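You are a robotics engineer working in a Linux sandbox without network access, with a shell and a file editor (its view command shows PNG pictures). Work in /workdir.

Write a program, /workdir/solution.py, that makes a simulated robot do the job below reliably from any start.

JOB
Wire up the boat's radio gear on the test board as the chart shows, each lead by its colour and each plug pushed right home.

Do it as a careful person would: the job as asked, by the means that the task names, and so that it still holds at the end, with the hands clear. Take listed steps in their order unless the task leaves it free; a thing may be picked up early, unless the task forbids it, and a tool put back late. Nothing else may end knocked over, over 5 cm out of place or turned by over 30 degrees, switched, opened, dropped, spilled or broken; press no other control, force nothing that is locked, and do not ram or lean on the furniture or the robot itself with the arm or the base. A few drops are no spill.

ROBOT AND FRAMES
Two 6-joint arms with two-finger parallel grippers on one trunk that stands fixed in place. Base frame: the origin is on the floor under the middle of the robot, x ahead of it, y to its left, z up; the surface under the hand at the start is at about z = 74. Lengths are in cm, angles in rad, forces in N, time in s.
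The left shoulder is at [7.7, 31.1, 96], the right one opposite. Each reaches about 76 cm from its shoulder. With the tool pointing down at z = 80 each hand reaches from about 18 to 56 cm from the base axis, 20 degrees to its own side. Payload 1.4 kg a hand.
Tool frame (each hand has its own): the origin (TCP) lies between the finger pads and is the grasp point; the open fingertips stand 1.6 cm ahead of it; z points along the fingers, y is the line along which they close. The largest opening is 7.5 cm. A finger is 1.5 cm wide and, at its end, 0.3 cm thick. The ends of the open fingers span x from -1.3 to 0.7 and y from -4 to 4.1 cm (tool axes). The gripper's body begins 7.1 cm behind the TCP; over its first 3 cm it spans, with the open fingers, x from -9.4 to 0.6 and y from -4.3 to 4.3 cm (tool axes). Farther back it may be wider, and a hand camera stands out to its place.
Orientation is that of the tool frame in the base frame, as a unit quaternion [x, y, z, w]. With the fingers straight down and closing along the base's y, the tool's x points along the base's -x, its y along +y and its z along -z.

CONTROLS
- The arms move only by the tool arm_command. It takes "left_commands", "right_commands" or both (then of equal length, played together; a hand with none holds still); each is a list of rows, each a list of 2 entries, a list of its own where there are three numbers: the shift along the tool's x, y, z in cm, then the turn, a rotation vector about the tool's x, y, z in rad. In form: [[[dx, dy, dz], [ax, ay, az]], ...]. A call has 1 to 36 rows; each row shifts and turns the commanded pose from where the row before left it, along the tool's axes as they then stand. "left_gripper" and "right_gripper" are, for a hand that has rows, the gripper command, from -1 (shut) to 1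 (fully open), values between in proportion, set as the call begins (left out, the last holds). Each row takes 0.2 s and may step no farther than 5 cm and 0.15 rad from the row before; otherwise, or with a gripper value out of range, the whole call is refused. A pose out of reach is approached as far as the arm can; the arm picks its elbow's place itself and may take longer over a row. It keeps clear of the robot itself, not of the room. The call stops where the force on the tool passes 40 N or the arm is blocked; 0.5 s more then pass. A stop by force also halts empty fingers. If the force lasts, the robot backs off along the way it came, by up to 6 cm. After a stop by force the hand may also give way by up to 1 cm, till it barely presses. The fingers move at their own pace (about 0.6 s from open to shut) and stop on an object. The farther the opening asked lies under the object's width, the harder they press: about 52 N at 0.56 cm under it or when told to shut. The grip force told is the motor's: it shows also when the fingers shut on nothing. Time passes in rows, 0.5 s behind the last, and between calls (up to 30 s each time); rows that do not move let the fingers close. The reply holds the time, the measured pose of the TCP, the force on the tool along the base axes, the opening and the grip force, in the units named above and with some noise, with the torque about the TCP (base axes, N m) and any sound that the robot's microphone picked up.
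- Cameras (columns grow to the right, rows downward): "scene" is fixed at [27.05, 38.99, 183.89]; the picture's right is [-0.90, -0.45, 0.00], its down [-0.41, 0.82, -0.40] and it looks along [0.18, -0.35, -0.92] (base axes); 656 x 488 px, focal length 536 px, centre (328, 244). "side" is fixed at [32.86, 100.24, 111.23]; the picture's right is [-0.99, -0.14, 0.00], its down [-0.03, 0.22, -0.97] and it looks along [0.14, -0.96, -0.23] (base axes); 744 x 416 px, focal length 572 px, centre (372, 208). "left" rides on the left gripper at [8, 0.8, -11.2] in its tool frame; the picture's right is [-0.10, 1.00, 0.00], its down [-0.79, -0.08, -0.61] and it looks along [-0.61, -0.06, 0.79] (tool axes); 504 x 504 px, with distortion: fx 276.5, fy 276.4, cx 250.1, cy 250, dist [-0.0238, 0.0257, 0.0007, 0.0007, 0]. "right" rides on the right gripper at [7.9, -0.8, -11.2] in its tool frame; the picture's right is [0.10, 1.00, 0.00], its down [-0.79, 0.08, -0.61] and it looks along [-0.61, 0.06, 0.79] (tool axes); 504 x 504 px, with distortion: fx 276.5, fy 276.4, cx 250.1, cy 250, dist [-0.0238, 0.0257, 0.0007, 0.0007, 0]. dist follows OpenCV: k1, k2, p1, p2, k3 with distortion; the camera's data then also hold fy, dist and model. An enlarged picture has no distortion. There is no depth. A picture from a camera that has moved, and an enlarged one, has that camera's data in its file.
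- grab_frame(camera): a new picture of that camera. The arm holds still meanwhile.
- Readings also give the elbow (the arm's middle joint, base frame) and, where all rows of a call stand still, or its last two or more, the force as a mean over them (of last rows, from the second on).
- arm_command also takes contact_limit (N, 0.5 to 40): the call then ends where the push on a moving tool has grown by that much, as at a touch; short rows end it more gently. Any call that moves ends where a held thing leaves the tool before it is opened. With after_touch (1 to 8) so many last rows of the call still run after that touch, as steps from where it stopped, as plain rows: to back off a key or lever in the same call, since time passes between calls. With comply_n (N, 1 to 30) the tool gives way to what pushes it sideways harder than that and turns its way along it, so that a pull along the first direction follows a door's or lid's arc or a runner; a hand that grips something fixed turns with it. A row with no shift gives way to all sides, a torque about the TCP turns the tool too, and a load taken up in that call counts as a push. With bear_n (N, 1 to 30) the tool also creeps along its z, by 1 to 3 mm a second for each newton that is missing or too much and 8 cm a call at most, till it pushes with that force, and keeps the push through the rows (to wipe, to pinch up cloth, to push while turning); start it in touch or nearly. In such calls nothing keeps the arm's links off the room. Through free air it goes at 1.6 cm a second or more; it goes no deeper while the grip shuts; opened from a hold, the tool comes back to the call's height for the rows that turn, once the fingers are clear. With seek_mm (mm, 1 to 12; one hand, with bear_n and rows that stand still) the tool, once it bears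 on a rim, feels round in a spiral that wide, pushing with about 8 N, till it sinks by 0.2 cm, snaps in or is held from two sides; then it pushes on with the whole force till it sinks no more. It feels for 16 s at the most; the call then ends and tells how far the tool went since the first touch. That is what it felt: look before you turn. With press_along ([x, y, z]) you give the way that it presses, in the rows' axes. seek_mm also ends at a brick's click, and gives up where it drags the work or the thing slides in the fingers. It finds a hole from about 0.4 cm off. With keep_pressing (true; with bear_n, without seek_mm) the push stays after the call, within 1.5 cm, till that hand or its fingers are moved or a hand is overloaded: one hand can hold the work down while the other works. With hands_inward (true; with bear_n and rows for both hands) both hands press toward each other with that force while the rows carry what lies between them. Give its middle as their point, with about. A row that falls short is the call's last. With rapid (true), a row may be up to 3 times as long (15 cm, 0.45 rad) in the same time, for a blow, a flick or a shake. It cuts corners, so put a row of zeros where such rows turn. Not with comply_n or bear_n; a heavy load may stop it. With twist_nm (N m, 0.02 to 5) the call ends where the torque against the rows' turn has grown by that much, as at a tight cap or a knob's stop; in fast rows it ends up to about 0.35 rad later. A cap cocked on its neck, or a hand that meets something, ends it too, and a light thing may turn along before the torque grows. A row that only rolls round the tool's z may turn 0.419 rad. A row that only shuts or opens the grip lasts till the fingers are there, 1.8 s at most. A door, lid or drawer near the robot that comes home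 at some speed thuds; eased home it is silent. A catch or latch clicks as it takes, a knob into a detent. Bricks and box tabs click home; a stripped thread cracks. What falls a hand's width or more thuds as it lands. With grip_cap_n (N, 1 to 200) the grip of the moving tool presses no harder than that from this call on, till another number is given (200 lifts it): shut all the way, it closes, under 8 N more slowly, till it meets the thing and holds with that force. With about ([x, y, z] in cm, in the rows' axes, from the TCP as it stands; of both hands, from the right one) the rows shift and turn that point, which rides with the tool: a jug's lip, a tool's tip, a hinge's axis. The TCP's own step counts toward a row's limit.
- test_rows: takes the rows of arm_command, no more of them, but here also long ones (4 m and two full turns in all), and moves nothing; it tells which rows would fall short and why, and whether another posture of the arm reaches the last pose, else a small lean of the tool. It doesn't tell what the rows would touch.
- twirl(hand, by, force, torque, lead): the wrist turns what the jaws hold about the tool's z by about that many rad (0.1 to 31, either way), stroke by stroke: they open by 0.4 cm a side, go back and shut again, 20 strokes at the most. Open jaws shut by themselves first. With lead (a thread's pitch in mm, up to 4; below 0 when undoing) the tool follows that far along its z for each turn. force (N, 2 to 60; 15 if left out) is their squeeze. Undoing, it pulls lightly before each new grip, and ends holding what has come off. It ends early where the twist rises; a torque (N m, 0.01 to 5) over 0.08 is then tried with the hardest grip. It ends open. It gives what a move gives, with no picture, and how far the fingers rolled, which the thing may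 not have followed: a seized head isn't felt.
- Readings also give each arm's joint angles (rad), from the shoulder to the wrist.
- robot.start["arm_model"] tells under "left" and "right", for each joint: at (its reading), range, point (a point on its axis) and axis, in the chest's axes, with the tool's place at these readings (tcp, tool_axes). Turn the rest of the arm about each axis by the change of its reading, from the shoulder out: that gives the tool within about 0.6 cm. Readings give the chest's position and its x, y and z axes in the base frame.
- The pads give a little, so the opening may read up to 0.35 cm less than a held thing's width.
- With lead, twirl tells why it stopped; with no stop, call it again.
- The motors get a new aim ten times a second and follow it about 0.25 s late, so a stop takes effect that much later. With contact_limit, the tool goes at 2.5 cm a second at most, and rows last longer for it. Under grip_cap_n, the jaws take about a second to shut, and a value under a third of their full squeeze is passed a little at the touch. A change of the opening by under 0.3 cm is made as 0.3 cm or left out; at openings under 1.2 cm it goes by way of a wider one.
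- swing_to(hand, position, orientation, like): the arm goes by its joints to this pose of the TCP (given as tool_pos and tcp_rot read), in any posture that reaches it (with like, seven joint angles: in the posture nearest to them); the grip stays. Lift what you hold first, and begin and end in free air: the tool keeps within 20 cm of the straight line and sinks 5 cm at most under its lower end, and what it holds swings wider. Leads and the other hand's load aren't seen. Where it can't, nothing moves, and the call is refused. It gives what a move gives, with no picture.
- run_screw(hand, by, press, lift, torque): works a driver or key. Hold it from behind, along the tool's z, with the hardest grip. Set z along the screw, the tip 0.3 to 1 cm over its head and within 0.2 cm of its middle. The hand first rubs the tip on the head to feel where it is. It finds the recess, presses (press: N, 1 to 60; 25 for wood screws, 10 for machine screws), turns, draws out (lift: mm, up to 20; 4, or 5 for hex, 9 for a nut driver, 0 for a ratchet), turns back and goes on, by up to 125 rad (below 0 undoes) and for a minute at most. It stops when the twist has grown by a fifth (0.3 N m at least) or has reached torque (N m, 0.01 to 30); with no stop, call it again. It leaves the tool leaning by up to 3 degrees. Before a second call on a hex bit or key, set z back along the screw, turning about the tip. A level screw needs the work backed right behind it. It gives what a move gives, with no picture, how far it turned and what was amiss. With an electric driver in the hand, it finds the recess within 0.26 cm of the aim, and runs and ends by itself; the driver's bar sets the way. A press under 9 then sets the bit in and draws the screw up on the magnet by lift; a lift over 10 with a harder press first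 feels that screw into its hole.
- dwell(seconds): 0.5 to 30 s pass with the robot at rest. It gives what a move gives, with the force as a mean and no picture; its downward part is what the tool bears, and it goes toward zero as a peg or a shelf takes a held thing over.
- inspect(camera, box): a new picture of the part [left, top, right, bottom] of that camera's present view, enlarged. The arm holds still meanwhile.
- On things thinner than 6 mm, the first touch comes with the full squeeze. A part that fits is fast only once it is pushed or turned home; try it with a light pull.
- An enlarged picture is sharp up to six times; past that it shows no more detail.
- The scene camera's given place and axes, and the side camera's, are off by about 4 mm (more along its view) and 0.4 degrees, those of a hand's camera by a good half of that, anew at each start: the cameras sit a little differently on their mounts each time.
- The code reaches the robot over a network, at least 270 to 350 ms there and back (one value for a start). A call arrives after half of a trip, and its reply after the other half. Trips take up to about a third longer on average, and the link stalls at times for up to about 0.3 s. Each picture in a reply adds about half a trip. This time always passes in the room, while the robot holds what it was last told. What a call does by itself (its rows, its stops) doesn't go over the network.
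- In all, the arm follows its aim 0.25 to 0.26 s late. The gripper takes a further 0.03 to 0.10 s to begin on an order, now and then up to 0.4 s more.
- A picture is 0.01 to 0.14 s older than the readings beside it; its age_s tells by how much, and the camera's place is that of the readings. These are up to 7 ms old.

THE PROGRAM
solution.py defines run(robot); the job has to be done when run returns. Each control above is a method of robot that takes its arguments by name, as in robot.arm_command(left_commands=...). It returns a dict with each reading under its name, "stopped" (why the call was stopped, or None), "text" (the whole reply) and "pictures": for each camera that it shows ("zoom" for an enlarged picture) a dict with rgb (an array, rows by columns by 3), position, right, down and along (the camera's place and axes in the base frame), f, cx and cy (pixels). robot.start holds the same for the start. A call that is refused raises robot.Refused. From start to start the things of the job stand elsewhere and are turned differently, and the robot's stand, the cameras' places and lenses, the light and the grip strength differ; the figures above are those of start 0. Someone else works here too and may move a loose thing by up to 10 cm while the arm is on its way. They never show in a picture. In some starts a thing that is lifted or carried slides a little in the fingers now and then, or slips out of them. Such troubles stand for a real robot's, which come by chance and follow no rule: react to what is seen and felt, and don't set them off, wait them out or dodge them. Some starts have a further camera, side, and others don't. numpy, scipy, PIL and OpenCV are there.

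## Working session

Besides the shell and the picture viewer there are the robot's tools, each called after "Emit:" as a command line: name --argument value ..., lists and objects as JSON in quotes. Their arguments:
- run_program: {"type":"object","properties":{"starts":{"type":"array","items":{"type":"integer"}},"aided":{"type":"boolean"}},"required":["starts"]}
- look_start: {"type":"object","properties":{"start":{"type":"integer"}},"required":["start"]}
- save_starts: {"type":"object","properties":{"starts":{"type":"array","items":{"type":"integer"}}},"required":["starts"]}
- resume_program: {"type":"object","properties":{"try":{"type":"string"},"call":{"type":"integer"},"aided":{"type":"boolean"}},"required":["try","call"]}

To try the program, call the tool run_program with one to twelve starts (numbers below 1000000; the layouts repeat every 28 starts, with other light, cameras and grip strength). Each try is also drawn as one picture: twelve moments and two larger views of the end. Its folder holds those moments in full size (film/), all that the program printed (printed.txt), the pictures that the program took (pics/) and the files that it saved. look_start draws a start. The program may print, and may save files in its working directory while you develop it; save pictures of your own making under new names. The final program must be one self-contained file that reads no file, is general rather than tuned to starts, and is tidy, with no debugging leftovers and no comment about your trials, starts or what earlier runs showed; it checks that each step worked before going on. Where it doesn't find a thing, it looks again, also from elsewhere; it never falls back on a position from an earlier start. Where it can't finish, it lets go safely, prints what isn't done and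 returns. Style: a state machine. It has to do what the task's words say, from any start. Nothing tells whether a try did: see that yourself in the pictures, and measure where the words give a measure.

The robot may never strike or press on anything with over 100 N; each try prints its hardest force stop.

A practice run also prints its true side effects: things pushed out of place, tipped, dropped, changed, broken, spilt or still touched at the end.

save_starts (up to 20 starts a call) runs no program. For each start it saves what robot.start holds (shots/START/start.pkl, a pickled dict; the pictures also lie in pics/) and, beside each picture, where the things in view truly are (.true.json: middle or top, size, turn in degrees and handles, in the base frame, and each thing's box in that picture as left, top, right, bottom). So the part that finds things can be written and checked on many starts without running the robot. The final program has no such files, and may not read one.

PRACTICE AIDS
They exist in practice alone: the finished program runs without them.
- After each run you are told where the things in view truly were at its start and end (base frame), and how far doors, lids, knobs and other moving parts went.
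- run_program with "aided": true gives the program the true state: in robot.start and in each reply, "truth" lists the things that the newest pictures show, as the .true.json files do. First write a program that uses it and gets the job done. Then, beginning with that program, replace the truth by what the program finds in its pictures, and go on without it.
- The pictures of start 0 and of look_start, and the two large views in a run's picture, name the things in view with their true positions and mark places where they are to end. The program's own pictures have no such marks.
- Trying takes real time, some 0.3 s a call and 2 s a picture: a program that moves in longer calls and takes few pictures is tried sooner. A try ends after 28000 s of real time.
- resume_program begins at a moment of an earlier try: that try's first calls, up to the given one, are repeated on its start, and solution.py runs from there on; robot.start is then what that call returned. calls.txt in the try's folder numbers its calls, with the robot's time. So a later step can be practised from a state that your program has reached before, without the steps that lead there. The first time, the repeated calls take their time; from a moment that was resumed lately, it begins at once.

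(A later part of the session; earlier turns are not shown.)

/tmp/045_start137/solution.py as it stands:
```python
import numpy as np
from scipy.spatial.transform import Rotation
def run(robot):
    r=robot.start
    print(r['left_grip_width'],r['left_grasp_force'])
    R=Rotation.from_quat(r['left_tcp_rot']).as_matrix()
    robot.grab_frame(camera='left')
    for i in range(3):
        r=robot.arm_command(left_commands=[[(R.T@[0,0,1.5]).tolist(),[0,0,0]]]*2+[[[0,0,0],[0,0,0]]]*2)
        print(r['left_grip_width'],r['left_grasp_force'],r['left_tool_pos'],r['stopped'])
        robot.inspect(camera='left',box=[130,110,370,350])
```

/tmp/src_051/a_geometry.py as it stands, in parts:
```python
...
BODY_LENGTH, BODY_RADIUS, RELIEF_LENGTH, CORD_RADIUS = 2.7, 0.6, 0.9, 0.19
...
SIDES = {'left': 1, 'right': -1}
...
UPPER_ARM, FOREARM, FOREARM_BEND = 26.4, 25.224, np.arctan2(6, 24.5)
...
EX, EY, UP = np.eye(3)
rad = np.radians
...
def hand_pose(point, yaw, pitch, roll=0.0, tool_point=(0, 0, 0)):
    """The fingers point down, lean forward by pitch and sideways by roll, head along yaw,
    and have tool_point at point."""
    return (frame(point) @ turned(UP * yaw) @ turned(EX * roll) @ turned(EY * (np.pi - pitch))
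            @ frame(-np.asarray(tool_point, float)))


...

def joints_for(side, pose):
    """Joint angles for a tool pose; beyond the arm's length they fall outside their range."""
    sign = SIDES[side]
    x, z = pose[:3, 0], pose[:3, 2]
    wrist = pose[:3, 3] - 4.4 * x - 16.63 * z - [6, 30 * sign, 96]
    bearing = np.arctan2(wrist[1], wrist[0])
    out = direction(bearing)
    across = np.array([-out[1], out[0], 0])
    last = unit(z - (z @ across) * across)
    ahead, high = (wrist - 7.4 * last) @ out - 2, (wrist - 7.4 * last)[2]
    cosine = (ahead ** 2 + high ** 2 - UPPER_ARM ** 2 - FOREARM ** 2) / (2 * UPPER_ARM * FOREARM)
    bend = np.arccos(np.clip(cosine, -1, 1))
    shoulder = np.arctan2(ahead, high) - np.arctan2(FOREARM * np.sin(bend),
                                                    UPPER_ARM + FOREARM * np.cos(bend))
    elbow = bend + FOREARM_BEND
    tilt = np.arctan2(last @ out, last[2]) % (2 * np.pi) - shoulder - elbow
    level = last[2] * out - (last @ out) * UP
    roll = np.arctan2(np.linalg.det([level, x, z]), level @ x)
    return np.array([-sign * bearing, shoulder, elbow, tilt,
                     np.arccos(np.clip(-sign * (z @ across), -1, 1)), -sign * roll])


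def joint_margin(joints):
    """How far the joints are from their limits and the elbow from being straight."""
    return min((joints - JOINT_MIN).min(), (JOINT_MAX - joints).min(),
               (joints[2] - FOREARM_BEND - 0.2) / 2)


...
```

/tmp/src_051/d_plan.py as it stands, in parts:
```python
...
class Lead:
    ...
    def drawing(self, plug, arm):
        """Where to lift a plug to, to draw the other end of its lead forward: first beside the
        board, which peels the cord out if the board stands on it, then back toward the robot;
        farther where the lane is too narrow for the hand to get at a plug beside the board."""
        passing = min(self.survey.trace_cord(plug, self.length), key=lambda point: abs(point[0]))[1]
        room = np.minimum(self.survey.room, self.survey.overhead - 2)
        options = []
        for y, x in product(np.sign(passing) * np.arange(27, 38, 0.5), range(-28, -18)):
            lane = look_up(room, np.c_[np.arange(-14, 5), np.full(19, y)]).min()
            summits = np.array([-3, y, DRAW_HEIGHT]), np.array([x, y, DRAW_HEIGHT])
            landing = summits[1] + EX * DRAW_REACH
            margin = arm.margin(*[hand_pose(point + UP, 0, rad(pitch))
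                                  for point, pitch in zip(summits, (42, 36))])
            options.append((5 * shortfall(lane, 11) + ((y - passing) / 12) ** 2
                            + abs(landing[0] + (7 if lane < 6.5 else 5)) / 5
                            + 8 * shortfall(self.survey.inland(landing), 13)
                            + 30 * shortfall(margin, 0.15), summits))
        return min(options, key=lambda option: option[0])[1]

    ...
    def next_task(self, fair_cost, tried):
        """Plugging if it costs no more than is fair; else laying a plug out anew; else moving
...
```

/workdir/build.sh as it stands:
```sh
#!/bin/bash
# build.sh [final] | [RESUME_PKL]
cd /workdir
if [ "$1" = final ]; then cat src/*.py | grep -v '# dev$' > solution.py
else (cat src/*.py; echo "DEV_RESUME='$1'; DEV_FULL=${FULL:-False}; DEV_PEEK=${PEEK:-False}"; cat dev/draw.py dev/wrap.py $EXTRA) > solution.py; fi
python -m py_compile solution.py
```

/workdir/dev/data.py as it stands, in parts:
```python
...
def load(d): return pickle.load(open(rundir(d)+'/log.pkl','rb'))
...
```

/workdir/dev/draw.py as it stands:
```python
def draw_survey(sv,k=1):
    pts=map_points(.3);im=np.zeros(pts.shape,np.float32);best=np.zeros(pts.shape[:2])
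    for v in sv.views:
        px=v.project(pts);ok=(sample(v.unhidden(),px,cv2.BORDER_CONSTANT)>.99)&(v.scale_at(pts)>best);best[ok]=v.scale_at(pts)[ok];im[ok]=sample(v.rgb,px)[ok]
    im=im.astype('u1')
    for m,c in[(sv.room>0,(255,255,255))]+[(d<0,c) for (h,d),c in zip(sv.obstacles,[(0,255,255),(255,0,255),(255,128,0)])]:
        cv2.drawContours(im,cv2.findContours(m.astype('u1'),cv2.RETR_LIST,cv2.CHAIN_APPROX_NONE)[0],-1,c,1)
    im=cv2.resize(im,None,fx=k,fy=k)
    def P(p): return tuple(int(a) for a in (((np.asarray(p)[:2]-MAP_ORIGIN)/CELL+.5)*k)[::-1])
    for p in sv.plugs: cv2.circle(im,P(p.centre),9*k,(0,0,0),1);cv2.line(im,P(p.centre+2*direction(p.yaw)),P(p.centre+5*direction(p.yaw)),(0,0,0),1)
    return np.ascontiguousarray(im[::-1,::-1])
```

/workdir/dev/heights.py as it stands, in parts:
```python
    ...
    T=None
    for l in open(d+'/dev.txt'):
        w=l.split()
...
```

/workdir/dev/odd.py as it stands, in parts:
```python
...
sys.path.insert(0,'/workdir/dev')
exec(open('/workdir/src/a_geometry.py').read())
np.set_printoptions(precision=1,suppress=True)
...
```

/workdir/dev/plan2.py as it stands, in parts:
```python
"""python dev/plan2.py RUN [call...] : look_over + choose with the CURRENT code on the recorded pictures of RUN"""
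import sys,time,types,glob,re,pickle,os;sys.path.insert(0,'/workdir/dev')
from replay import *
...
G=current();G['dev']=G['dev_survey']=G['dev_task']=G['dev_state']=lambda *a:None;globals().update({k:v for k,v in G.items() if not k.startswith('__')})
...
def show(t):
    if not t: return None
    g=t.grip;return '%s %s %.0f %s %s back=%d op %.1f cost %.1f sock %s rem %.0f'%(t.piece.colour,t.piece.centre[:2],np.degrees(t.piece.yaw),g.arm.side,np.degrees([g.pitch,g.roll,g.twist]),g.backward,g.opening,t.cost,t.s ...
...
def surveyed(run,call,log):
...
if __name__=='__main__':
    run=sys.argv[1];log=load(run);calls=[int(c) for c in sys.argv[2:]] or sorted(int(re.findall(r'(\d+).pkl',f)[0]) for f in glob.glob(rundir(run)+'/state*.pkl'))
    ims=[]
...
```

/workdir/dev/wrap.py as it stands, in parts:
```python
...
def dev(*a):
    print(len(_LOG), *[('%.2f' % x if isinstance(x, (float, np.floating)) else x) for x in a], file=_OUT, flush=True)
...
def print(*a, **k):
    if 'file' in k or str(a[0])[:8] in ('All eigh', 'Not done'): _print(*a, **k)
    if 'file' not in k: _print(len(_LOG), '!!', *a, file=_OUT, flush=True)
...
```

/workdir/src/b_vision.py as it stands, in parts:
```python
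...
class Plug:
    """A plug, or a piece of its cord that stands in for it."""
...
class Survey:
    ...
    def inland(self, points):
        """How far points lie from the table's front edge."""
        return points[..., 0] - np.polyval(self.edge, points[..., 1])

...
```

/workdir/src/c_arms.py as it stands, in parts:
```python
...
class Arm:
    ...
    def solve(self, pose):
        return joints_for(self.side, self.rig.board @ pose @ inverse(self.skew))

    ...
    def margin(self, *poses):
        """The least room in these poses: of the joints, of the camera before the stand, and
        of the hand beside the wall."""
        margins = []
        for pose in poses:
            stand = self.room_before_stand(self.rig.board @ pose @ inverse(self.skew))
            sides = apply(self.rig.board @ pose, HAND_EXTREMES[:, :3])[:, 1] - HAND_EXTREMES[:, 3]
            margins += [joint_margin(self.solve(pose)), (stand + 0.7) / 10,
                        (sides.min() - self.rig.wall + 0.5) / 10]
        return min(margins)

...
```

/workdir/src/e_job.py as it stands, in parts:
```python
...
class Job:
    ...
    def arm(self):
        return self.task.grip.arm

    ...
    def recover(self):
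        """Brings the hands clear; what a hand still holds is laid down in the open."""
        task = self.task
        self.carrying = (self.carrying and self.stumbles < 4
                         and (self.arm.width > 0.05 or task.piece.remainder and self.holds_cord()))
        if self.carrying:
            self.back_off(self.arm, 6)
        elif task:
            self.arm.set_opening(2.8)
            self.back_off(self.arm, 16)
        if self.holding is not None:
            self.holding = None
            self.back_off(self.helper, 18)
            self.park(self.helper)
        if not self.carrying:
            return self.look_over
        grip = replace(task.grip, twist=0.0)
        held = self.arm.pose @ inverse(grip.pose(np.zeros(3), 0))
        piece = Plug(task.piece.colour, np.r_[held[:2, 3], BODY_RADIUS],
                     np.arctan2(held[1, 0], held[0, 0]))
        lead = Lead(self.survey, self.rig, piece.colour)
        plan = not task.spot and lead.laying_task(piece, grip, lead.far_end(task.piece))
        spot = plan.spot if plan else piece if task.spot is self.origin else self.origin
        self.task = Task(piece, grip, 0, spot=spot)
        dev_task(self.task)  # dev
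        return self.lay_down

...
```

```bash
cd /workdir && python - <<'E'
p='src/a_geometry.py';s=open(p).read()
s=s.replace('''def joints_for(side, pose):''','''def elbow_y(side, joints):
    return SIDES[side] * (30 - np.sin(joints[0]) * (2 + UPPER_ARM * np.sin(joints[1])))


def joints_for(side, pose):''')
open(p,'w').write(s)
p='src/c_arms.py';s=open(p).read()
s=s.replace('''        of the hand beside the wall."""
        margins = []
        for pose in poses:
            stand''','''        of the hand and the elbow beside the wall."""
        margins = []
        for pose in poses:
            joints = self.solve(pose)
            stand''')
s=s.replace('''            margins += [joint_margin(self.solve(pose)), (stand + 0.7) / 10,
                        (sides.min() - self.rig.wall + 0.5) / 10]
''','''            margins += [joint_margin(joints), (stand + 0.7) / 10,
                        (sides.min() - self.rig.wall + 0.5) / 10,
                        (elbow_y(self.side, joints) - self.rig.wall - 7) / 6]
''')
open(p,'w').write(s)
p='src/d_plan.py';s=open(p).read()
s=s.replace('''            margin = arm.margin(*[hand_pose(point + UP, 0, rad(pitch))
                                  for point, pitch in zip(summits, (42, 36))])
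''','''            points = [*summits, *(summits[1] - np.outer((5, 10), np.sign(y) * EY))]
            margin = arm.margin(*[hand_pose(point + UP, 0, rad(pitch))
                                  for point, pitch in zip(points, (42, 36, 36, 36))])
''')
open(p,'w').write(s)
p='src/e_job.py';s=open(p).read()
s=s.replace('''        piece = Plug(task.piece.colour, np.r_[held[:2, 3], BODY_RADIUS],
                     np.arctan2(held[1, 0], held[0, 0]))
''','''        below = np.r_[held[:2, 3], BODY_RADIUS] + EX * max(0, 6 - self.survey.inland(held[:3, 3]))
        piece = Plug(task.piece.colour, below, np.arctan2(held[1, 0], held[0, 0]))
''')
open(p,'w').write(s)
E
cat dev/draws.py; cat > /tmp/dr.py <<'E'
import sys,gc;sys.path.insert(0,'/workdir/dev')
from plan2 import *
from plan2 import G
for d in sorted(glob.glob('/workdir/runs/05[14]*')):
    run=d.split('/')[-1];txt=open(d+'/dev.txt').read()
    wall=np.median([float(l.split()[2]) for l in txt.split('\n') if l.split()[1:2]==['wall']])
    m=[l for l in txt.split('\n') if ' TASK red' in l and '[[-3' in l]
    if not m: continue
    c=max(k for k in (int(re.findall(r'(\d+).pkl',f)[0]) for f in glob.glob(d+'/state*.pkl')) if k<int(m[0].split()[0]))
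    log=load(run);job=surveyed(run,c,log);job.rig.wall=wall;t=G['Lead'](job.survey,job.rig,'red').next_task(4,[])
    out=run[-3:]+' L%2d old %s'%(int(run[-3:])%28,m[0][m[0].index('[[-3'):-5])
    if t and t.summits:
        a=t.grip.arm;ps=G['route'](t.grip,t.piece,t.spot,t.summits)
        out+=' new %s spot %s gap %.1f bearing %.2f'%(np.round(t.summits[-1]),t.spot.centre[:2].round(),min(G['elbow_y'](a.side,a.solve(p)) for p in ps)-wall,max(abs(a.solve(p)[0]) for p in ps[:6]))
    else: out+=' '+str(show(t))
    print(out,flush=True);del log,job;gc.collect()
E
python /tmp/dr.py
```

```text
"""python dev/draws.py [layouts] : parting and both draws planned on each layout's first survey"""
import sys;sys.path.insert(0,'/workdir/dev')
from plan2 import *
from plan2 import G
R={}
for d in sorted(glob.glob('/workdir/runs/0[2345]*')):
    if os.path.exists(d+'/state0.pkl') and os.path.exists(d+'/log.pkl') and not d.split('/')[-1][:3] in('040','041'): R[int(d.split('start')[1])%28]=d.split('/')[-1]
for k in [int(a) for a in sys.argv[1:]] or sorted(R):
    try: job=surveyed(R[k],0,load(R[k]))
    except Exception as e: print(k,'skip',repr(e)[:60]);continue
    out='%2d (%.0f,%.0f)'%(k,*job.rig.board[:2,3]);t0=time.time()
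    for col in('yellow','green','red'):
        L=G['Lead'](job.survey,job.rig,col);t=L.parting_task() if col=='yellow' else L.next_task(4,[])
        if not t or not t.spot: out+=' | %s %s'%(col[0],t and 'PLUG');continue
        out+=' | %s%s%s (%.0f,%.0f,%.0f) c%.1f'%(col[0],t.grip.arm.side[0],'B' if t.grip.backward else 'F',*t.spot.centre[:2],np.degrees(t.spot.yaw),t.cost)
        if col!='yellow':
            if len(t.summits)<2: out+=' NODRAW';continue
            P=t.summits[1]*[1,1,0]+EX*G['DRAW_REACH'];ch=t.spot.centre-P;land=P+unit(ch)*max(np.linalg.norm(ch)-36.5,-8)
            out+=' top(%.0f,%.0f) land(%.0f,%.0f) m%.2f'%(*t.summits[1][:2],*land[:2],t.grip.arm.margin(*G['route'](t.grip,t.piece,t.spot,t.summits)))
    print(out,'%.0fs'%(time.time()-t0),flush=True)
196 L 0 old [[-3.0, -32.0, 26.0], [-27.0, -32.0, 26.0]] new [-27. -32.  26.] spot [-17.  -4.] gap 13.3 bearing 0.57
198 L 2 old [[-3.0, -36.0, 26.0], [-26.0, -36.0, 26.0]] new [-26. -36.  26.] spot [-17.  -4.] gap 25.4 bearing 1.15
199 L 3 old [[-3.0, -34.0, 26.0], [-26.0, -34.0, 26.0]] new [-26. -34.  26.] spot [-7. -5.] gap 14.1 bearing 0.56
200 L 4 old [[-3.0, -36.0, 26.0], [-26.0, -36.0, 26.0]] new [-26. -36.  26.] spot [-19.  -5.] gap 23.3 bearing 1.02
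201 L 5 old [[-3.0, -36.0, 26.0], [-26.0, -36.0, 26.0]] new [-26. -36.  26.] spot [-21.  -5.] gap 15.6 bearing 0.72
209 L13 old [[-3.0, -34.0, 26.0], [-26.0, -34.0, 26.0]] new [-23. -35.  26.] spot [-20.  -6.] gap 7.9 bearing 0.71
210 L14 old [[-3.0, -29.0, 26.0], [-26.0, -29.0, 26.0]] new [-26. -29.  26.] spot [-14.   3.] gap 24.8 bearing 0.64
212 L16 old [[-3.0, -29.0, 26.0], [-26.0, -29.0, 26.0]] new [-24. -29.  26.] spot [-10. -13.] gap 12.8 bearing 0.29
216 L20 old [[-3.0, -36.0, 26.0], [-26.0, -36.0, 26.0]] new [-26. -36.  26.] spot [-7. -6.] gap 23.6 bearing 0.97
217 L21 old [[-3.0, -30.0, 26.0], [-26.0, -30.0, 26.0]] new [-25. -30.  26.] spot [-14.   3.] gap 9.6 bearing 1.02
220 L24 old [[-3.0, -32.0, 26.0], [-28.0, -32.0, 26.0]] new [-28. -32.  26.] spot [-9. -5.] gap 9.2 bearing 0.67
221 L25 old [[-3.0, -37.0, 26.0], [-26.0, -37.0, 26.0]] new [-26. -37.  26.] spot [-17.  -5.] gap 10.3 bearing 0.58
225 L 1 old [[-3.0, -34.0, 26.0], [-25.0, -34.0, 26.0]] new [-25. -34.  26.] spot [-19.  -4.] gap 14.9 bearing 0.42
230 L 6 old [[-3.0, -36.0, 26.0], [-26.0, -36.0, 26.0]] new [-26. -36.  26.] spot [-17.  -4.] gap 23.4 bearing 0.87
231 L 7 old [[-3.0, -32.0, 26.0], [-28.0, -32.0, 26.0]] new [-28. -32.  26.] spot [-16.   1.] gap 12.4 bearing 1.01
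232 L 8 old [[-3.0, -30.0, 26.0], [-27.0, -30.0, 26.0]] new [-25. -32.  26.] spot [-14.   3.] gap 11.2 bearing 0.95
233 L 9 old [[-3.0, -36.0, 26.0], [-26.0, -36.0, 26.0]] new [-26. -36.  26.] spot [-19.  -6.] gap 17.8 bearing 0.83
234 L10 old [[-3.0, -33.0, 26.0], [-28.0, -33.0, 26.0]] new [-28. -33.  26.] spot [-19.   1.] gap 11.6 bearing 0.91
235 L11 old [[-3.0, -32.0, 26.0], [-28.0, -32.0, 26.0]] new [-28. -32.  26.] spot [-16.   1.] gap 10.6 bearing 0.95
236 L12 old [[-3.0, -30.0, 26.0], [-27.0, -30.0, 26.0]] new [-24. -30.  26.] spot [-17.   3.] gap 10.4 bearing 1.03
239 L15 old [[-3.0, -33.0, 26.0], [-28.0, -33.0, 26.0]] new [-19. -34.  26.] spot [-19.  -2.] gap 7.2 bearing 0.76
241 L17 old [[-3.0, -33.0, 26.0], [-28.0, -33.0, 26.0]] new [-28. -33.  26.] spot [-17.   1.] gap 9.8 bearing 0.99
242 L18 old [[-3.0, -36.0, 26.0], [-26.0, -36.0, 26.0]] new [-26. -36.  26.] spot [-19. -11.] gap 11.7 bearing 0.56
243 L19 old [[-3.0, -32.0, 26.0], [-28.0, -32.0, 26.0]] new [-28. -32.  26.] spot [-16.   2.] gap 14.1 bearing 0.74
```

```bash
cd /workdir && cat > /tmp/pm.py <<'E'
import sys,re
for a in sys.argv[1:]:
    run,k=a.split(':');L=open('/workdir/runs/%s/dev.txt'%run).read().split('\n');tasks=[i for i,l in enumerate(L) if ' TASK ' in l];k=int(k)
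    print('=====',run,L[tasks[k]][:100]);last=None;hold=None;ring=None
    for l in L[tasks[k]:tasks[k+1] if k+1<len(tasks) else None]:
        w=l.split()
        if len(w)<2: continue
        if w[1]=='run': last=l
        if w[1]=='hold': hold=l
        if w[1]=='ring': ring=l
        if w[1] in('holder','gate'): print(l[:100])
        if w[1]=='push':
            if last: print('    ',hold[4:70],'|',ring[4:],'|',last[4:]);last=None
            print(l[:100])
        if w[1] in('STOPPED','!!'): print(l[:130])
E
python /tmp/pm.py 054_start231:3 051_start212:3 054_start233:12 054_start242:4
```

```text
===== 054_start231 97 TASK green [-5.2 28.8] 102.00 left [ 35.   0. -24.] False 3.20 cost 2.71 socket 23.20 None () Non
110 gate 0.65 [ 0.03  0.45 -0.81] [-0.55 -0.53 -1.65]
114 holder [0.28 0.09 0.14] [2.8 5.9 7. ]
     hold [ 0.22 -0.06  0.06] [-0.16  0.17] 0.69 1.09 | ring [ 0.09  0.16 -0.22] 0.35 | run [-0.64 -0.11  0.  ]
120 push 15 [ 0.63  0.02 -0.17]  [ 0.28 -0.03 -0.02]
121 push 18 [ 0.68  0.01 -0.21]  [ 0.23  0.02 -0.03]
122 push 21 [ 0.74 -0.05 -0.14]  [ 0.21  0.12 -0.01]
123 STOPPED arm_command stopped in row 21 (left hand): the arm was blocked; the commanded pose is now the measured one
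124 push 24 [ 0.87  0.1  -0.1 ]  [ 0.26 -0.04 -0.02]
125 STOPPED arm_command stopped in row 14 (left hand): the arm was blocked; the commanded pose is now the measured one
126 push 27 [1.43 0.07 0.13]  [ 0.45 -0.06 -0.03]
     hold [ 0.05 -0.06  0.08] [-0.34 -0.08] 0.71 1.09 | ring [ 0.19  0.03 -0.01] 0.26 | run [-0.49 -0.09  0.05]
134 push 15 [ 1.29 -0.13 -0.  ]  [ 0.39 -0.01 -0.05]
135 push 18 [ 1.31 -0.1   0.  ]  [ 0.42 -0.03 -0.06]
136 push 21 [ 1.74 -0.28  0.08] snap [ 0.33  0.05 -0.05]
===== 051_start212 96 TASK green [-6.6 29.4] 90.00 left [35.  0.  0.] False 3.20 cost 0.39 socket 23.20 None () None
109 gate 0.63 [ 0.43  0.26 -0.88] [-1.57 -1.16 -1.32]
113 holder [-0.29  0.19  0.37] [2.8 5.9 7. ]
     hold [ 0.13 -0.13  0.02] [-0.08 -2.01] 0.74 1.05 | ring [ 0.    0.23 -0.57] 0.28 | run [-0.65  0.02 -0.01]
124 push 15 [ 0.45  0.32 -0.05]  [0.11 0.14 0.36]
125 push 18 [ 0.5   0.32 -0.04]  [0.1  0.01 0.33]
126 push 21 [ 0.53  0.27 -0.06]  [ 0.05 -0.04  0.36]
127 STOPPED arm_command stopped in row 14 (left hand): the arm was blocked; the commanded pose is now the measured one
128 push 24 [ 0.58  0.35 -0.02]  [ 0.03 -0.07  0.32]
129 STOPPED arm_command stopped in row 13 (left hand): the arm was blocked; the commanded pose is now the measured one
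130 push 27 [ 0.56  0.37 -0.01]  [ 0.01 -0.1   0.35]
     hold [ 0.07 -0.12  0.07] [0.04 2.51] 0.76 1.09 | ring [-0.3   0.36 -0.86] 0.44 | run [-0.96  0.09 -0.04]
140 push 15 [0.18 0.17 0.35] snap [ 0.1  -0.06  0.59]
===== 054_start233 392 TASK red [-18.4  -1.6] 24.00 right [35.  7. 12.] False 3.20 cost 1.37 socket -4.20 None () None
407 gate 0.68 [ 0.06 -0.37  0.19] [-1.57 -0.6   0.43]
411 holder [-0.17  0.08 -0.1 ] [ 2.8 17.2  6.6]
     hold [ 0.38 -0.03  0.08] [0.24 0.12] 0.69 1.09 | ring [-0.   -0.08 -0.16] 0.56 | run [-0.42 -0.01  0.1 ]
420 push 15 [ 0.07 -0.03 -1.26]  [-0.18  0.1  -0.12]
     hold [ 0.34 -0.04  0.06] [1.15 0.64] 0.43 1.09 | ring [ 0.02 -0.05 -0.04] 0.19 | run [-0.74  0.11  0.05]
427 push 15 [ 0.55 -0.2  -0.29]  [-0.15  0.12 -0.11]
428 push 18 [ 1.1  -0.33  0.1 ]  [-0.16  0.1  -0.11]
429 push 21 [ 1.03 -0.38  0.12]  [-0.16  0.09 -0.12]
430 push 24 [ 1.05 -0.52 -0.06]  [-0.13  0.11 -0.12]
431 push 27 [ 1.43 -0.56  0.18]  [ 0.09  0.09 -0.13]
439 !! approach: the socket does not show
===== 054_start242 150 TASK green [-18.2  -2.6] -72.00 left [35.  0.  0.] False 3.20 cost 0.09 socket 17.00 None () Non
162 gate 0.62 [0.21 0.09 0.04] [ 0.48  0.27 -0.61]
166 holder [0.33 0.24 0.71] [ 2.8 -4.4  7. ]
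174 STOPPED arm_command stopped in row 5 (right hand): the force on the tool passed its limit at 40 N (the readings are from after
     hold [-0.19 -0.01  0.03] [-0.16  0.15] 0.79 1.07 | ring [-0.   -0.12 -0.1 ] 0.62 | run [-0.47  0.06  0.08]
175 push 15 [-0.07  0.02  0.12]  [-0.41 -0.54 -1.13]
     hold [-0.24 -0.02  0.03] [-0.09 -0.01] 0.76 1.07 | ring [ 0.01 -0.53 -0.01] 0.32 | run [-0.64  0.08  0.02]
186 push 15 [-0.49  0.24 -0.74]  [-0.25 -0.53 -1.15]
     hold [-0.21  0.03  0.04] [-0.21  0.28] 0.71 1.07 | ring [-0.03 -0.04 -0.1 ] 0.38 | run [-0.48  0.15  0.06]
196 push 15 [-0.4   0.25 -0.79]  [-0.25 -0.48 -1.14]
     hold [-0.24  0.01  0.03] [-0.05  0.32] 0.76 1.07 | ring [-0.05 -0.58 -0.11] 0.17 | run [-0.48 -0.12  0.05]
205 push 15 [-0.42  0.15 -0.84]  [-0.23 -0.47 -1.15]
     hold [-0.21 -0.    0.01] [-0.06  0.32] 0.79 1.07 | ring [-0.03 -0.12 -0.1 ] 0.36 | run [-0.73  0.05 -0.01]
215 push 15 [ 0.93 -0.03  0.15] snap [-0.19 -0.44 -1.15]
```

```bash
cd /workdir && ./build.sh final && awk 'length>100' solution.py; ./build.sh; cp -r src /tmp/src_055
```

```text
(no output)
```

Emit:
run_program --starts '[274,275,278,279,267,265,264,389,256,273,268,260]'

```text
start 274: the program ran to its end; ended at 1082 s after 532 calls; force stops 0; side effects: none; picture: runs/055_start274/film.png
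truly, at the start (base frame, cm): green lead middle [58.2, 15.9, 74.2]; green plug middle [40.0, 14.3, 74.6], turned 95.0 degrees; green plug middle [76.5, 17.5, 74.6], turned -85.0 degrees; blue lead middle [43.3, -10.0, 74.2]; blue plug middle [43.3, 8.3, 74.6], turned 0.0 degrees; blue plug middle [43.4, -28.3, 74.6], turned -180.0 degrees; yellow lead middle [34.0, -12.5, 74.2]; yellow plug middle [35.0, 8.1, 74.6], turned -3.0 degrees; yellow plug middle [33.1, -33.0, 74.6], turned 177.0 degrees; red lead middle [60.2, -37.9, 74.2]; red plug middle [42.1, -38.6, 74.6], turned 92.0 degrees; red plug middle [78.2, -37.4, 74.6], turned -88.0 degrees; motor clamp middle [36.8, 47.0, 74.5], turned -95.0 degrees; scrap tray middle [38.5, 31.0, 75.4], turned -90.0 degrees; thumb nut middle [42.3, 47.0, 74.8], turned 0.0 degrees; launch hull middle [52.0, 45.0, 79.0], turned -90.0 degrees
truly, at the end (base frame, cm): green lead middle [43.9, 11.4, 77.4]; green plug middle [51.8, 6.9, 77.7], turned 82.0 degrees; green plug middle [52.7, 13.1, 77.7], turned 78.0 degrees; blue lead middle [41.2, 0.2, 76.2]; blue plug middle [50.3, -4.1, 77.7], turned -98.0 degrees; blue plug middle [51.2, 2.0, 77.7], turned -98.0 degrees; yellow lead middle [38.5, -19.1, 75.7]; yellow plug middle [49.4, -9.1, 77.7], turned -98.0 degrees; yellow plug middle [46.1, -32.3, 77.7], turned -98.0 degrees; red lead middle [39.0, -16.4, 75.9]; red plug middle [48.7, -14.0, 77.7], turned -97.0 degrees; red plug middle [47.4, -22.8, 77.7], turned 88.0 degrees; scrap tray middle [38.5, 31.0, 75.4], turned -90.0 degrees; motor clamp middle [36.8, 47.0, 74.5], turned -95.0 degrees; thumb nut middle [42.3, 47.0, 74.8], turned 0.0 degrees; launch hull middle [52.0, 45.0, 79.0], turned -90.0 degrees
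All eight plugs are home.

start 275: the program ran to its end; ended at 809 s after 401 calls; force stops 1, the hardest at 40 N; side effects: none; picture: runs/055_start275/film.png
truly, at the start (base frame, cm): green lead middle [54.6, 15.6, 74.2]; green plug middle [36.3, 16.3, 74.6], turned 88.0 degrees; green plug middle [72.9, 14.9, 74.6], turned -92.0 degrees; blue lead middle [42.2, -17.3, 74.2]; blue plug middle [43.0, 1.0, 74.6], turned -2.0 degrees; blue plug middle [41.4, -35.6, 74.6], turned 178.0 degrees; yellow lead middle [36.4, -20.2, 74.2]; yellow plug middle [38.0, 0.4, 74.6], turned -4.0 degrees; yellow plug middle [34.9, -40.7, 74.6], turned 176.0 degrees; red lead middle [52.9, -44.6, 74.2]; red plug middle [34.9, -46.5, 74.6], turned 96.0 degrees; red plug middle [70.9, -42.9, 74.6], turned -84.0 degrees; motor clamp middle [36.8, 42.0, 74.5], turned -95.0 degrees; thumb nut middle [42.3, 42.0, 74.8], turned 0.0 degrees; scrap tray middle [38.5, 26.0, 75.4], turned -90.0 degrees; new motor middle [39.4, 54.2, 75.1], turned -86.0 degrees
truly, at the end (base frame, cm): green lead middle [36.2, 3.1, 76.2]; green plug middle [45.6, 1.9, 77.7], turned -61.0 degrees; green plug middle [45.4, 8.1, 77.7], turned 94.0 degrees; blue lead middle [37.8, -3.6, 76.1]; blue plug middle [46.5, -9.2, 77.7], turned -87.0 degrees; blue plug middle [46.1, -3.1, 77.7], turned -86.0 degrees; yellow lead middle [38.0, -26.3, 75.8]; yellow plug middle [46.6, -14.3, 77.7], turned -87.0 degrees; yellow plug middle [48.0, -37.7, 77.7], turned -86.0 degrees; red lead middle [37.7, -24.3, 76.2]; red plug middle [46.9, -19.2, 77.7], turned 92.0 degrees; red plug middle [47.4, -28.1, 77.7], turned -81.0 degrees; motor clamp middle [36.8, 42.0, 74.5], turned -95.0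 degrees; scrap tray middle [38.5, 26.0, 75.4], turned -90.0 degrees; thumb nut middle [42.3, 42.0, 74.8], turned 0.0 degrees; launch hull middle [52.0, 40.0, 79.0], turned -90.0 degrees
All eight plugs are home.

start 278: the program ran to its end; ended at 861 s after 426 calls; force stops 0; side effects: none; picture: runs/055_start278/film.png
truly, at the start (base frame, cm): green lead middle [60.6, 20.9, 74.2]; green plug middle [42.5, 23.1, 74.6], turned 83.0 degrees; green plug middle [78.8, 18.6, 74.6], turned -97.0 degrees; blue lead middle [41.1, -14.1, 74.2]; blue plug middle [41.9, 4.2, 74.6], turned -2.0 degrees; blue plug middle [40.4, -32.4, 74.6], turned 178.0 degrees; yellow lead middle [30.7, -8.5, 74.2]; yellow plug middle [33.6, 11.9, 74.6], turned -8.0 degrees; yellow plug middle [28.0, -28.9, 74.6], turned 172.0 degrees; red lead middle [47.4, -44.9, 74.2]; red plug middle [29.5, -42.6, 74.6], turned 82.0 degrees; red plug middle [65.3, -47.4, 74.6], turned -98.0 degrees; radio test board middle [51.0, -11.6, 80.2], turned -91.0 degrees; scrap tray middle [33.5, 31.0, 75.4], turned -90.0 degrees
truly, at the end (base frame, cm): green lead middle [35.9, 7.3, 75.8]; green plug middle [45.2, 5.5, 77.7], turned -91.0 degrees; green plug middle [45.3, 11.7, 77.7], turned -91.0 degrees; blue lead middle [36.3, -0.1, 76.1]; blue plug middle [45.0, -5.7, 77.7], turned -91.0 degrees; blue plug middle [45.1, 0.5, 77.7], turned -91.0 degrees; yellow lead middle [35.1, -22.1, 75.8]; yellow plug middle [44.6, -10.7, 77.7], turned -91.0 degrees; yellow plug middle [44.1, -34.2, 77.7], turned -91.0 degrees; red lead middle [35.2, -18.8, 76.1]; red plug middle [44.5, -15.7, 77.7], turned -93.0 degrees; red plug middle [44.4, -24.5, 77.7], turned -90.0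 degrees; scrap tray middle [33.5, 31.0, 75.4], turned -90.0 degrees; motor clamp middle [31.8, 47.0, 74.5], turned -95.0 degrees; thumb nut middle [37.3, 47.0, 74.8], turned 0.0 degrees; launch hull middle [47.0, 45.0, 79.0], turned -90.0 degrees
All eight plugs are home.

start 279: the program ran to its end; ended at 1483 s after 629 calls; force stops 0; side effects: none; picture: runs/055_start279/film.png
truly, at the start (base frame, cm): green lead middle [50.1, 22.7, 74.2]; green plug middle [31.8, 21.9, 74.6], turned 93.0 degrees; green plug middle [68.3, 23.5, 74.6], turned -87.0 degrees; blue lead middle [39.0, -12.0, 74.2]; blue plug middle [35.4, 6.0, 74.6], turned 13.0 degrees; blue plug middle [42.3, -30.0, 74.6], turned -169.0 degrees; yellow lead middle [35.8, -4.1, 74.2]; yellow plug middle [38.5, 16.2, 74.6], turned -8.0 degrees; yellow plug middle [33.1, -24.5, 74.6], turned 172.0 degrees; red lead middle [49.1, -34.2, 74.2]; red plug middle [31.1, -33.1, 74.6], turned 86.0 degrees; red plug middle [67.2, -35.4, 74.6], turned -94.0 degrees; radio test board middle [53.8, -5.5, 80.2], turned -96.0 degrees; scrap tray middle [33.5, 36.0, 75.4], turned -90.0 degrees
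truly, at the end (base frame, cm): green lead middle [42.0, 17.3, 76.5]; green plug middle [51.2, 11.9, 77.7], turned 81.0 degrees; green plug middle [52.0, 18.1, 77.7], turned 82.0 degrees; blue lead middle [46.4, 5.0, 76.0]; blue plug middle [50.5, 7.0, 77.7], turned 83.0 degrees; blue plug middle [49.6, 0.8, 77.7], turned -98.0 degrees; yellow lead middle [37.9, -14.1, 75.8]; yellow plug middle [48.7, -4.1, 77.7], turned -97.0 degrees; yellow plug middle [45.5, -27.3, 77.7], turned -98.0 degrees; red lead middle [38.4, -11.0, 75.8]; red plug middle [48.0, -9.0, 77.7], turned -97.0 degrees; red plug middle [46.8, -17.8, 77.7], turned -97.0 degrees; scrap tray middle [33.5, 36.0, 75.4], turned -90.0 degrees; motor clamp middle [31.8, 52.0, 74.5], turned -95.0 degrees; thumb nut middle [37.3, 52.0, 74.8], turned 0.0 degrees; launch hull middle [47.0, 50.0, 79.0], turned -90.0 degrees
All eight plugs are home.

start 267: the program ran to its end; ended at 760 s after 374 calls; force stops 1, the hardest at 40 N; side effects: none; picture: runs/055_start267/film.png
truly, at the start (base frame, cm): green lead middle [48.6, 36.3, 74.2]; green plug middle [30.3, 37.3, 74.6], turned 87.0 degrees; green plug middle [66.9, 35.2, 74.6], turned -93.0 degrees; blue lead middle [39.0, -1.9, 74.2]; blue plug middle [35.9, 16.1, 74.6], turned 10.0 degrees; blue plug middle [42.2, -20.0, 74.6], turned -170.0 degrees; yellow lead middle [28.8, -0.8, 74.2]; yellow plug middle [29.8, 19.8, 74.6], turned -3.0 degrees; yellow plug middle [27.9, -21.3, 74.6], turned 177.0 degrees; red lead middle [51.0, -30.7, 74.2]; red plug middle [33.1, -28.5, 74.6], turned 83.0 degrees; red plug middle [68.9, -33.1, 74.6], turned -97.0 degrees; radio test board middle [53.5, 1.9, 80.2], turned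 -96.0 degrees; scrap tray middle [33.5, 46.0, 75.4], turned -90.0 degrees
truly, at the end (base frame, cm): green lead middle [39.8, 24.2, 76.1]; green plug middle [49.2, 19.4, 77.7], turned 67.0 degrees; green plug middle [49.8, 25.6, 77.7], turned -97.0 degrees; blue lead middle [40.2, 15.2, 76.1]; blue plug middle [48.0, 8.3, 77.7], turned -96.0 degrees; blue plug middle [48.7, 14.5, 77.7], turned -96.0 degrees; yellow lead middle [36.9, -7.0, 75.8]; yellow plug middle [47.3, 3.3, 77.7], turned -96.0 degrees; yellow plug middle [44.8, -20.0, 77.7], turned -96.0 degrees; red lead middle [36.8, -6.1, 76.3]; red plug middle [46.7, -1.7, 77.7], turned 80.0 degrees; red plug middle [45.9, -10.4, 77.7], turned 86.0 degrees; scrap tray middle [33.5, 46.0, 75.4], turned -90.0 degrees; motor clamp middle [31.8, 62.0, 74.5], turned -95.0 degrees; launch hull middle [47.0, 60.0, 79.0], turned -90.0 degrees; thumb nut middle [37.3, 62.0, 74.8], turned 0.0 degrees
All eight plugs are home.

start 265: the program ran to its end; ended at 841 s after 400 calls; force stops 0; side effects: none; picture: runs/055_start265/film.png
truly, at the start (base frame, cm): green lead middle [53.4, 33.9, 74.2]; green plug middle [35.3, 36.3, 74.6], turned 82.0 degrees; green plug middle [71.5, 31.4, 74.6], turned -98.0 degrees; blue lead middle [46.6, 0.5, 74.2]; blue plug middle [48.3, 18.7, 74.6], turned -5.0 degrees; blue plug middle [44.9, -17.7, 74.6], turned 175.0 degrees; yellow lead middle [37.6, 7.7, 74.2]; yellow plug middle [38.5, 28.2, 74.6], turned -3.0 degrees; yellow plug middle [36.7, -12.9, 74.6], turned 177.0 degrees; red lead middle [61.8, -30.1, 74.2]; red plug middle [43.9, -27.6, 74.6], turned 82.0 degrees; red plug middle [79.7, -32.7, 74.6], turned -98.0 degrees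; scrap tray middle [38.5, 46.0, 75.4], turned -90.0 degrees; radio test board middle [58.5, 3.9, 80.2], turned -94.0 degrees
truly, at the end (base frame, cm): green lead middle [44.3, 24.0, 76.1]; green plug middle [53.7, 21.3, 77.7], turned 88.0 degrees; green plug middle [54.2, 27.5, 77.7], turned 84.0 degrees; blue lead middle [43.1, 14.6, 75.9]; blue plug middle [53.3, 16.4, 77.7], turned -95.0 degrees; blue plug middle [52.3, 10.2, 77.7], turned -94.0 degrees; yellow lead middle [42.1, -5.4, 75.7]; yellow plug middle [52.2, 5.2, 77.7], turned -93.0 degrees; yellow plug middle [50.4, -18.2, 77.7], turned -94.0 degrees; red lead middle [42.0, -4.9, 76.3]; red plug middle [51.8, 0.2, 77.7], turned 86.0 degrees; red plug middle [51.2, -8.6, 77.8], turned 90.0 degrees; scrap tray middle [38.5, 46.0, 75.4], turned -90.0 degrees; motor clamp middle [36.8, 62.0, 74.5], turned -95.0 degrees; thumb nut middle [42.3, 62.0, 74.8], turned 0.0 degrees; launch hull middle [52.0, 60.0, 79.0], turned -90.0 degrees
All eight plugs are home.

start 264: the program ran to its end; ended at 786 s after 378 calls; force stops 1, the hardest at 40 N; side effects: none; picture: runs/055_start264/film.png
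truly, at the start (base frame, cm): green lead middle [54.6, 21.3, 74.2]; green plug middle [36.6, 24.4, 74.6], turned 80.0 degrees; green plug middle [72.7, 18.3, 74.6], turned -100.0 degrees; blue lead middle [37.7, -5.4, 74.2]; blue plug middle [38.2, 12.9, 74.6], turned -1.0 degrees; blue plug middle [37.3, -23.7, 74.6], turned 179.0 degrees; yellow lead middle [31.9, -5.2, 74.2]; yellow plug middle [32.8, 15.4, 74.6], turned -2.0 degrees; yellow plug middle [31.1, -25.7, 74.6], turned 178.0 degrees; red lead middle [50.6, -39.9, 74.2]; red plug middle [32.7, -37.6, 74.6], turned 82.0 degrees; red plug middle [68.5, -42.5, 74.6], turned -98.0 degrees; radio test board middle [50.5, -8.1, 80.2], turned -98.0 degrees; scrap tray middle [33.5, 36.0, 75.4], turned -90.0 degrees
truly, at the end (base frame, cm): green lead middle [37.7, 14.7, 76.0]; green plug middle [46.9, 9.6, 77.7], turned -96.0 degrees; green plug middle [47.8, 15.8, 77.7], turned -99.0 degrees; blue lead middle [38.0, 6.0, 76.0]; blue plug middle [45.3, -1.4, 77.7], turned -99.0 degrees; blue plug middle [46.2, 4.7, 77.7], turned -98.0 degrees; yellow lead middle [33.6, -16.2, 75.7]; yellow plug middle [44.4, -6.4, 77.7], turned -98.0 degrees; yellow plug middle [41.0, -29.6, 77.7], turned -98.0 degrees; red lead middle [33.5, -15.5, 76.3]; red plug middle [43.6, -11.3, 77.7], turned 82.0 degrees; red plug middle [42.4, -20.0, 77.7], turned 82.0 degrees; scrap tray middle [33.5, 36.0, 75.4], turned -90.0 degrees; motor clamp middle [31.8, 52.0, 74.5], turned -95.0 degrees; thumb nut middle [37.3, 52.0, 74.8], turned 0.0 degrees; launch hull middle [47.0, 50.0, 79.0], turned -90.0 degrees
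All eight plugs are home.

start 389: the program ran to its end; ended at 1403 s after 754 calls; force stops 1, the hardest at 40 N; side effects: none; picture: runs/055_start389/film.png
truly, at the start (base frame, cm): green lead middle [61.5, 25.1, 74.3]; green plug middle [43.2, 25.1, 74.6], turned 90.0 degrees; green plug middle [79.8, 25.2, 74.6], turned -90.0 degrees; blue lead middle [38.9, -11.1, 74.2]; blue plug middle [35.1, 6.8, 74.6], turned 12.0 degrees; blue plug middle [42.7, -29.0, 74.6], turned -168.0 degrees; yellow lead middle [34.5, 6.7, 74.2]; yellow plug middle [35.0, 27.3, 74.6], turned -1.0 degrees; yellow plug middle [34.2, -13.9, 74.6], turned 179.0 degrees; red lead middle [51.1, -34.9, 74.2]; red plug middle [33.1, -32.4, 74.6], turned 82.0 degrees; red plug middle [68.9, -37.5, 74.6], turned -98.0 degrees; radio test board middle [54.4, 0.7, 80.4], turned -91.0 degrees; scrap tray middle [33.5, 41.0, 75.4], turned -90.0 degrees
truly, at the end (base frame, cm): green lead middle [42.4, 18.3, 75.9]; green plug middle [50.3, 18.4, 77.7], turned -94.0 degrees; green plug middle [50.5, 24.6, 77.7], turned 84.0 degrees; blue lead middle [41.4, 13.7, 76.2]; blue plug middle [49.6, 7.3, 77.7], turned -94.0 degrees; blue plug middle [50.0, 13.4, 77.7], turned -93.0 degrees; yellow lead middle [38.4, -18.3, 74.4]; yellow plug middle [42.8, -1.0, 74.6], turned -40.0 degrees; yellow plug middle [44.4, -37.1, 74.6], turned -161.0 degrees; red lead middle [39.3, -7.9, 75.9]; red plug middle [48.8, -2.7, 77.8], turned -95.0 degrees; red plug middle [48.3, -11.5, 77.8], turned -93.0 degrees; scrap tray middle [33.5, 41.0, 75.4], turned -90.0 degrees; motor clamp middle [31.8, 57.0, 74.5], turned -95.0 degrees; launch hull middle [47.0, 55.0, 79.0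], turned -90.0 degrees; thumb nut middle [37.3, 57.0, 74.8], turned 0.0 degrees
Not done: yellow (2 not home)

start 256: the program ran to its end; ended at 777 s after 378 calls; force stops 0; side effects: none; picture: runs/055_start256/film.png
truly, at the start (base frame, cm): green lead middle [53.8, 19.8, 74.2]; green plug middle [35.5, 20.0, 74.6], turned 89.0 degrees; green plug middle [72.1, 19.5, 74.6], turned -91.0 degrees; blue lead middle [37.2, -9.4, 74.2]; blue plug middle [37.9, 8.9, 74.6], turned -2.0 degrees; blue plug middle [36.6, -27.7, 74.6], turned 178.0 degrees; yellow lead middle [31.3, -16.0, 74.2]; yellow plug middle [31.8, 4.6, 74.6], turned -1.0 degrees; yellow plug middle [31.0, -36.5, 74.6], turned 179.0 degrees; red lead middle [53.8, -36.6, 74.2]; red plug middle [35.8, -35.8, 74.6], turned 88.0 degrees; red plug middle [71.9, -37.3, 74.6], turned -92.0 degrees; radio test board middle [52.4, -10.2, 80.3], turned -89.0 degrees; scrap tray middle [33.5, 31.0, 75.4], turned -90.0 degrees; wiring chart middle [69.7, -4.7, 87.3], turned -89.0 degrees
truly, at the end (base frame, cm): green lead middle [36.1, 10.3, 76.0]; green plug middle [45.9, 6.8, 77.7], turned -90.0 degrees; green plug middle [46.0, 13.0, 77.7], turned -91.0 degrees; blue lead middle [37.8, 2.2, 76.1]; blue plug middle [45.7, -4.4, 77.7], turned -91.0 degrees; blue plug middle [45.8, 1.8, 77.7], turned -91.0 degrees; yellow lead middle [35.9, -20.6, 75.9]; yellow plug middle [45.4, -9.4, 77.7], turned -91.0 degrees; yellow plug middle [45.0, -32.9, 77.7], turned -91.0 degrees; red lead middle [35.9, -18.6, 76.0]; red plug middle [45.3, -14.4, 77.7], turned -90.0 degrees; red plug middle [45.2, -23.2, 77.7], turned 85.0 degrees; scrap tray middle [33.5, 31.0, 75.4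], turned -90.0 degrees; motor clamp middle [31.8, 47.0, 74.5], turned -95.0 degrees; thumb nut middle [37.3, 47.0, 74.8], turned 0.0 degrees; launch hull middle [47.0, 45.0, 79.0], turned -90.0 degrees
All eight plugs are home.

start 273: the program ran to its end; ended at 826 s after 410 calls; force stops 0; side effects: none; picture: runs/055_start273/film.png
truly, at the start (base frame, cm): green lead middle [48.0, 25.9, 74.2]; green plug middle [29.7, 26.3, 74.6], turned 89.0 degrees; green plug middle [66.3, 25.4, 74.6], turned -91.0 degrees; blue lead middle [37.8, -3.1, 74.2]; blue plug middle [36.6, 15.1, 74.6], turned 4.0 degrees; blue plug middle [39.0, -21.4, 74.6], turned -176.0 degrees; yellow lead middle [29.2, -7.5, 74.2]; yellow plug middle [29.9, 13.1, 74.6], turned -2.0 degrees; yellow plug middle [28.5, -28.0, 74.6], turned 178.0 degrees; red lead middle [53.9, -33.7, 74.2]; red plug middle [35.9, -35.5, 74.6], turned 96.0 degrees; red plug middle [71.8, -31.7, 74.6], turned -84.0 degrees; scrap tray middle [33.5, 36.0, 75.4], turned -90.0 degrees; motor clamp middle [31.8, 52.0, 74.5], turned -95.0 degrees; thumb nut middle [37.3, 52.0, 74.8], turned 0.0 degrees; launch hull middle [47.0, 50.0, 79.0], turned -90.0 degrees
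truly, at the end (base frame, cm): green lead middle [36.6, 15.2, 76.0]; green plug middle [45.8, 10.1, 77.7], turned -99.0 degrees; green plug middle [46.8, 16.2, 77.7], turned -101.0 degrees; blue lead middle [36.8, 6.7, 76.1]; blue plug middle [43.8, -0.9, 77.7], turned -100.0 degrees; blue plug middle [44.9, 5.2, 77.7], turned -100.0 degrees; yellow lead middle [31.6, -15.3, 75.7]; yellow plug middle [42.7, -5.8, 77.7], turned -99.0 degrees; yellow plug middle [38.6, -28.9, 77.7], turned -100.0 degrees; red lead middle [31.6, -15.3, 76.2]; red plug middle [41.9, -10.7, 77.7], turned 93.0 degrees; red plug middle [40.3, -19.4, 77.7], turned 81.0 degrees; scrap tray middle [33.5, 36.0, 75.4], turned -90.0 degrees; launch hull middle [47.0, 50.0, 79.0], turned -90.0 degrees; radio test board middle [48.9, -7.7, 80.2], turned -100.0 degrees
All eight plugs are home.

start 268: the program ran to its end; ended at 757 s after 372 calls; force stops 0; side effects: none; picture: runs/055_start268/film.png
truly, at the start (base frame, cm): green lead middle [59.1, 26.1, 74.2]; green plug middle [40.8, 25.7, 74.6], turned 91.0 degrees; green plug middle [77.3, 26.3, 74.6], turned -89.0 degrees; blue lead middle [41.8, 0.1, 74.2]; blue plug middle [42.7, 18.4, 74.6], turned -3.0 degrees; blue plug middle [41.0, -18.1, 74.6], turned 177.0 degrees; yellow lead middle [36.2, -3.3, 74.2]; yellow plug middle [38.8, 17.1, 74.6], turned -7.0 degrees; yellow plug middle [33.8, -23.7, 74.6], turned 173.0 degrees; red lead middle [55.2, -28.1, 74.2]; red plug middle [37.4, -30.7, 74.6], turned 97.0 degrees; radio test board middle [53.5, -1.6, 80.4], turned -96.0 degrees; scrap tray middle [38.5, 41.0, 75.4], turned -90.0 degrees
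truly, at the end (base frame, cm): green lead middle [42.5, 17.5, 76.3]; green plug middle [50.5, 16.4, 77.7], turned -102.0 degrees; green plug middle [51.8, 22.5, 77.7], turned 60.0 degrees; blue lead middle [39.3, 10.8, 76.0]; blue plug middle [49.5, 11.5, 77.7], turned -102.0 degrees; blue plug middle [48.3, 5.4, 77.7], turned -101.0 degrees; yellow lead middle [35.7, -8.7, 75.7]; yellow plug middle [47.0, 0.5, 77.7], turned -100.0 degrees; yellow plug middle [42.2, -22.4, 77.7], turned -101.0 degrees; red lead middle [35.6, -9.1, 76.8]; red plug middle [46.0, -4.4, 77.7], turned 72.0 degrees; red plug middle [44.2, -13.0, 77.8], turned 81.0 degrees; scrap tray middle [38.5, 41.0, 75.4], turned -90.0 degrees; motor clamp middle [36.8, 57.0, 74.5], turned -95.0 degrees; thumb nut middle [42.3, 57.0, 74.8], turned 0.0 degrees; launch hull middle [52.0, 55.0, 79.0], turned -90.0 degrees
All eight plugs are home.

start 260: the program ran to its end; ended at 982 s after 457 calls; force stops 0; side effects: none; picture: runs/055_start260/film.png
truly, at the start (base frame, cm): green lead middle [55.6, 20.8, 74.3]; green plug middle [37.3, 19.9, 74.6], turned 93.0 degrees; green plug middle [73.8, 21.5, 74.6], turned -87.0 degrees; blue lead middle [33.5, -4.4, 74.2]; blue plug middle [29.1, 12.9, 74.6], turned 2.0 degrees; blue plug middle [38.4, -21.8, 74.6], turned -169.0 degrees; yellow lead middle [32.6, -0.2, 74.3]; yellow plug middle [31.9, 20.4, 74.6], turned 9.0 degrees; yellow plug middle [33.0, -20.8, 74.6], turned -172.0 degrees; red lead middle [53.2, -37.1, 74.2]; red plug middle [35.1, -37.8, 74.6], turned 92.0 degrees; red plug middle [71.3, -36.5, 74.6], turned -88.0 degrees; radio test board middle [51.9, -6.9, 80.3], turned -100.0 degrees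; scrap tray middle [33.5, 36.0, 75.4], turned -90.0 degrees
truly, at the end (base frame, cm): green lead middle [37.5, 12.5, 76.4]; green plug middle [46.4, 16.8, 77.7], turned 86.0 degrees; green plug middle [45.8, 10.7, 77.7], turned -92.0 degrees; blue lead middle [36.0, 2.9, 75.7]; blue plug middle [44.6, -0.5, 77.7], turned -96.0 degrees; blue plug middle [45.3, 5.7, 77.7], turned -95.0 degrees; yellow lead middle [33.5, -15.7, 75.7]; yellow plug middle [43.9, -5.5, 77.7], turned -95.0 degrees; yellow plug middle [41.6, -28.8, 77.7], turned -96.0 degrees; red lead middle [36.7, -14.2, 76.8]; red plug middle [43.4, -10.3, 77.7], turned -103.0 degrees; red plug middle [42.5, -19.2, 77.7], turned -96.0 degrees; scrap tray middle [33.5, 36.0, 75.4], turned -90.0 degrees; motor clamp middle [31.8, 52.0, 74.5], turned -95.0 degrees; thumb nut middle [37.3, 52.0, 74.8], turned 0.0 degrees; launch hull middle [47.0, 50.0, 79.0], turned -90.0 degrees
All eight plugs are home.
```

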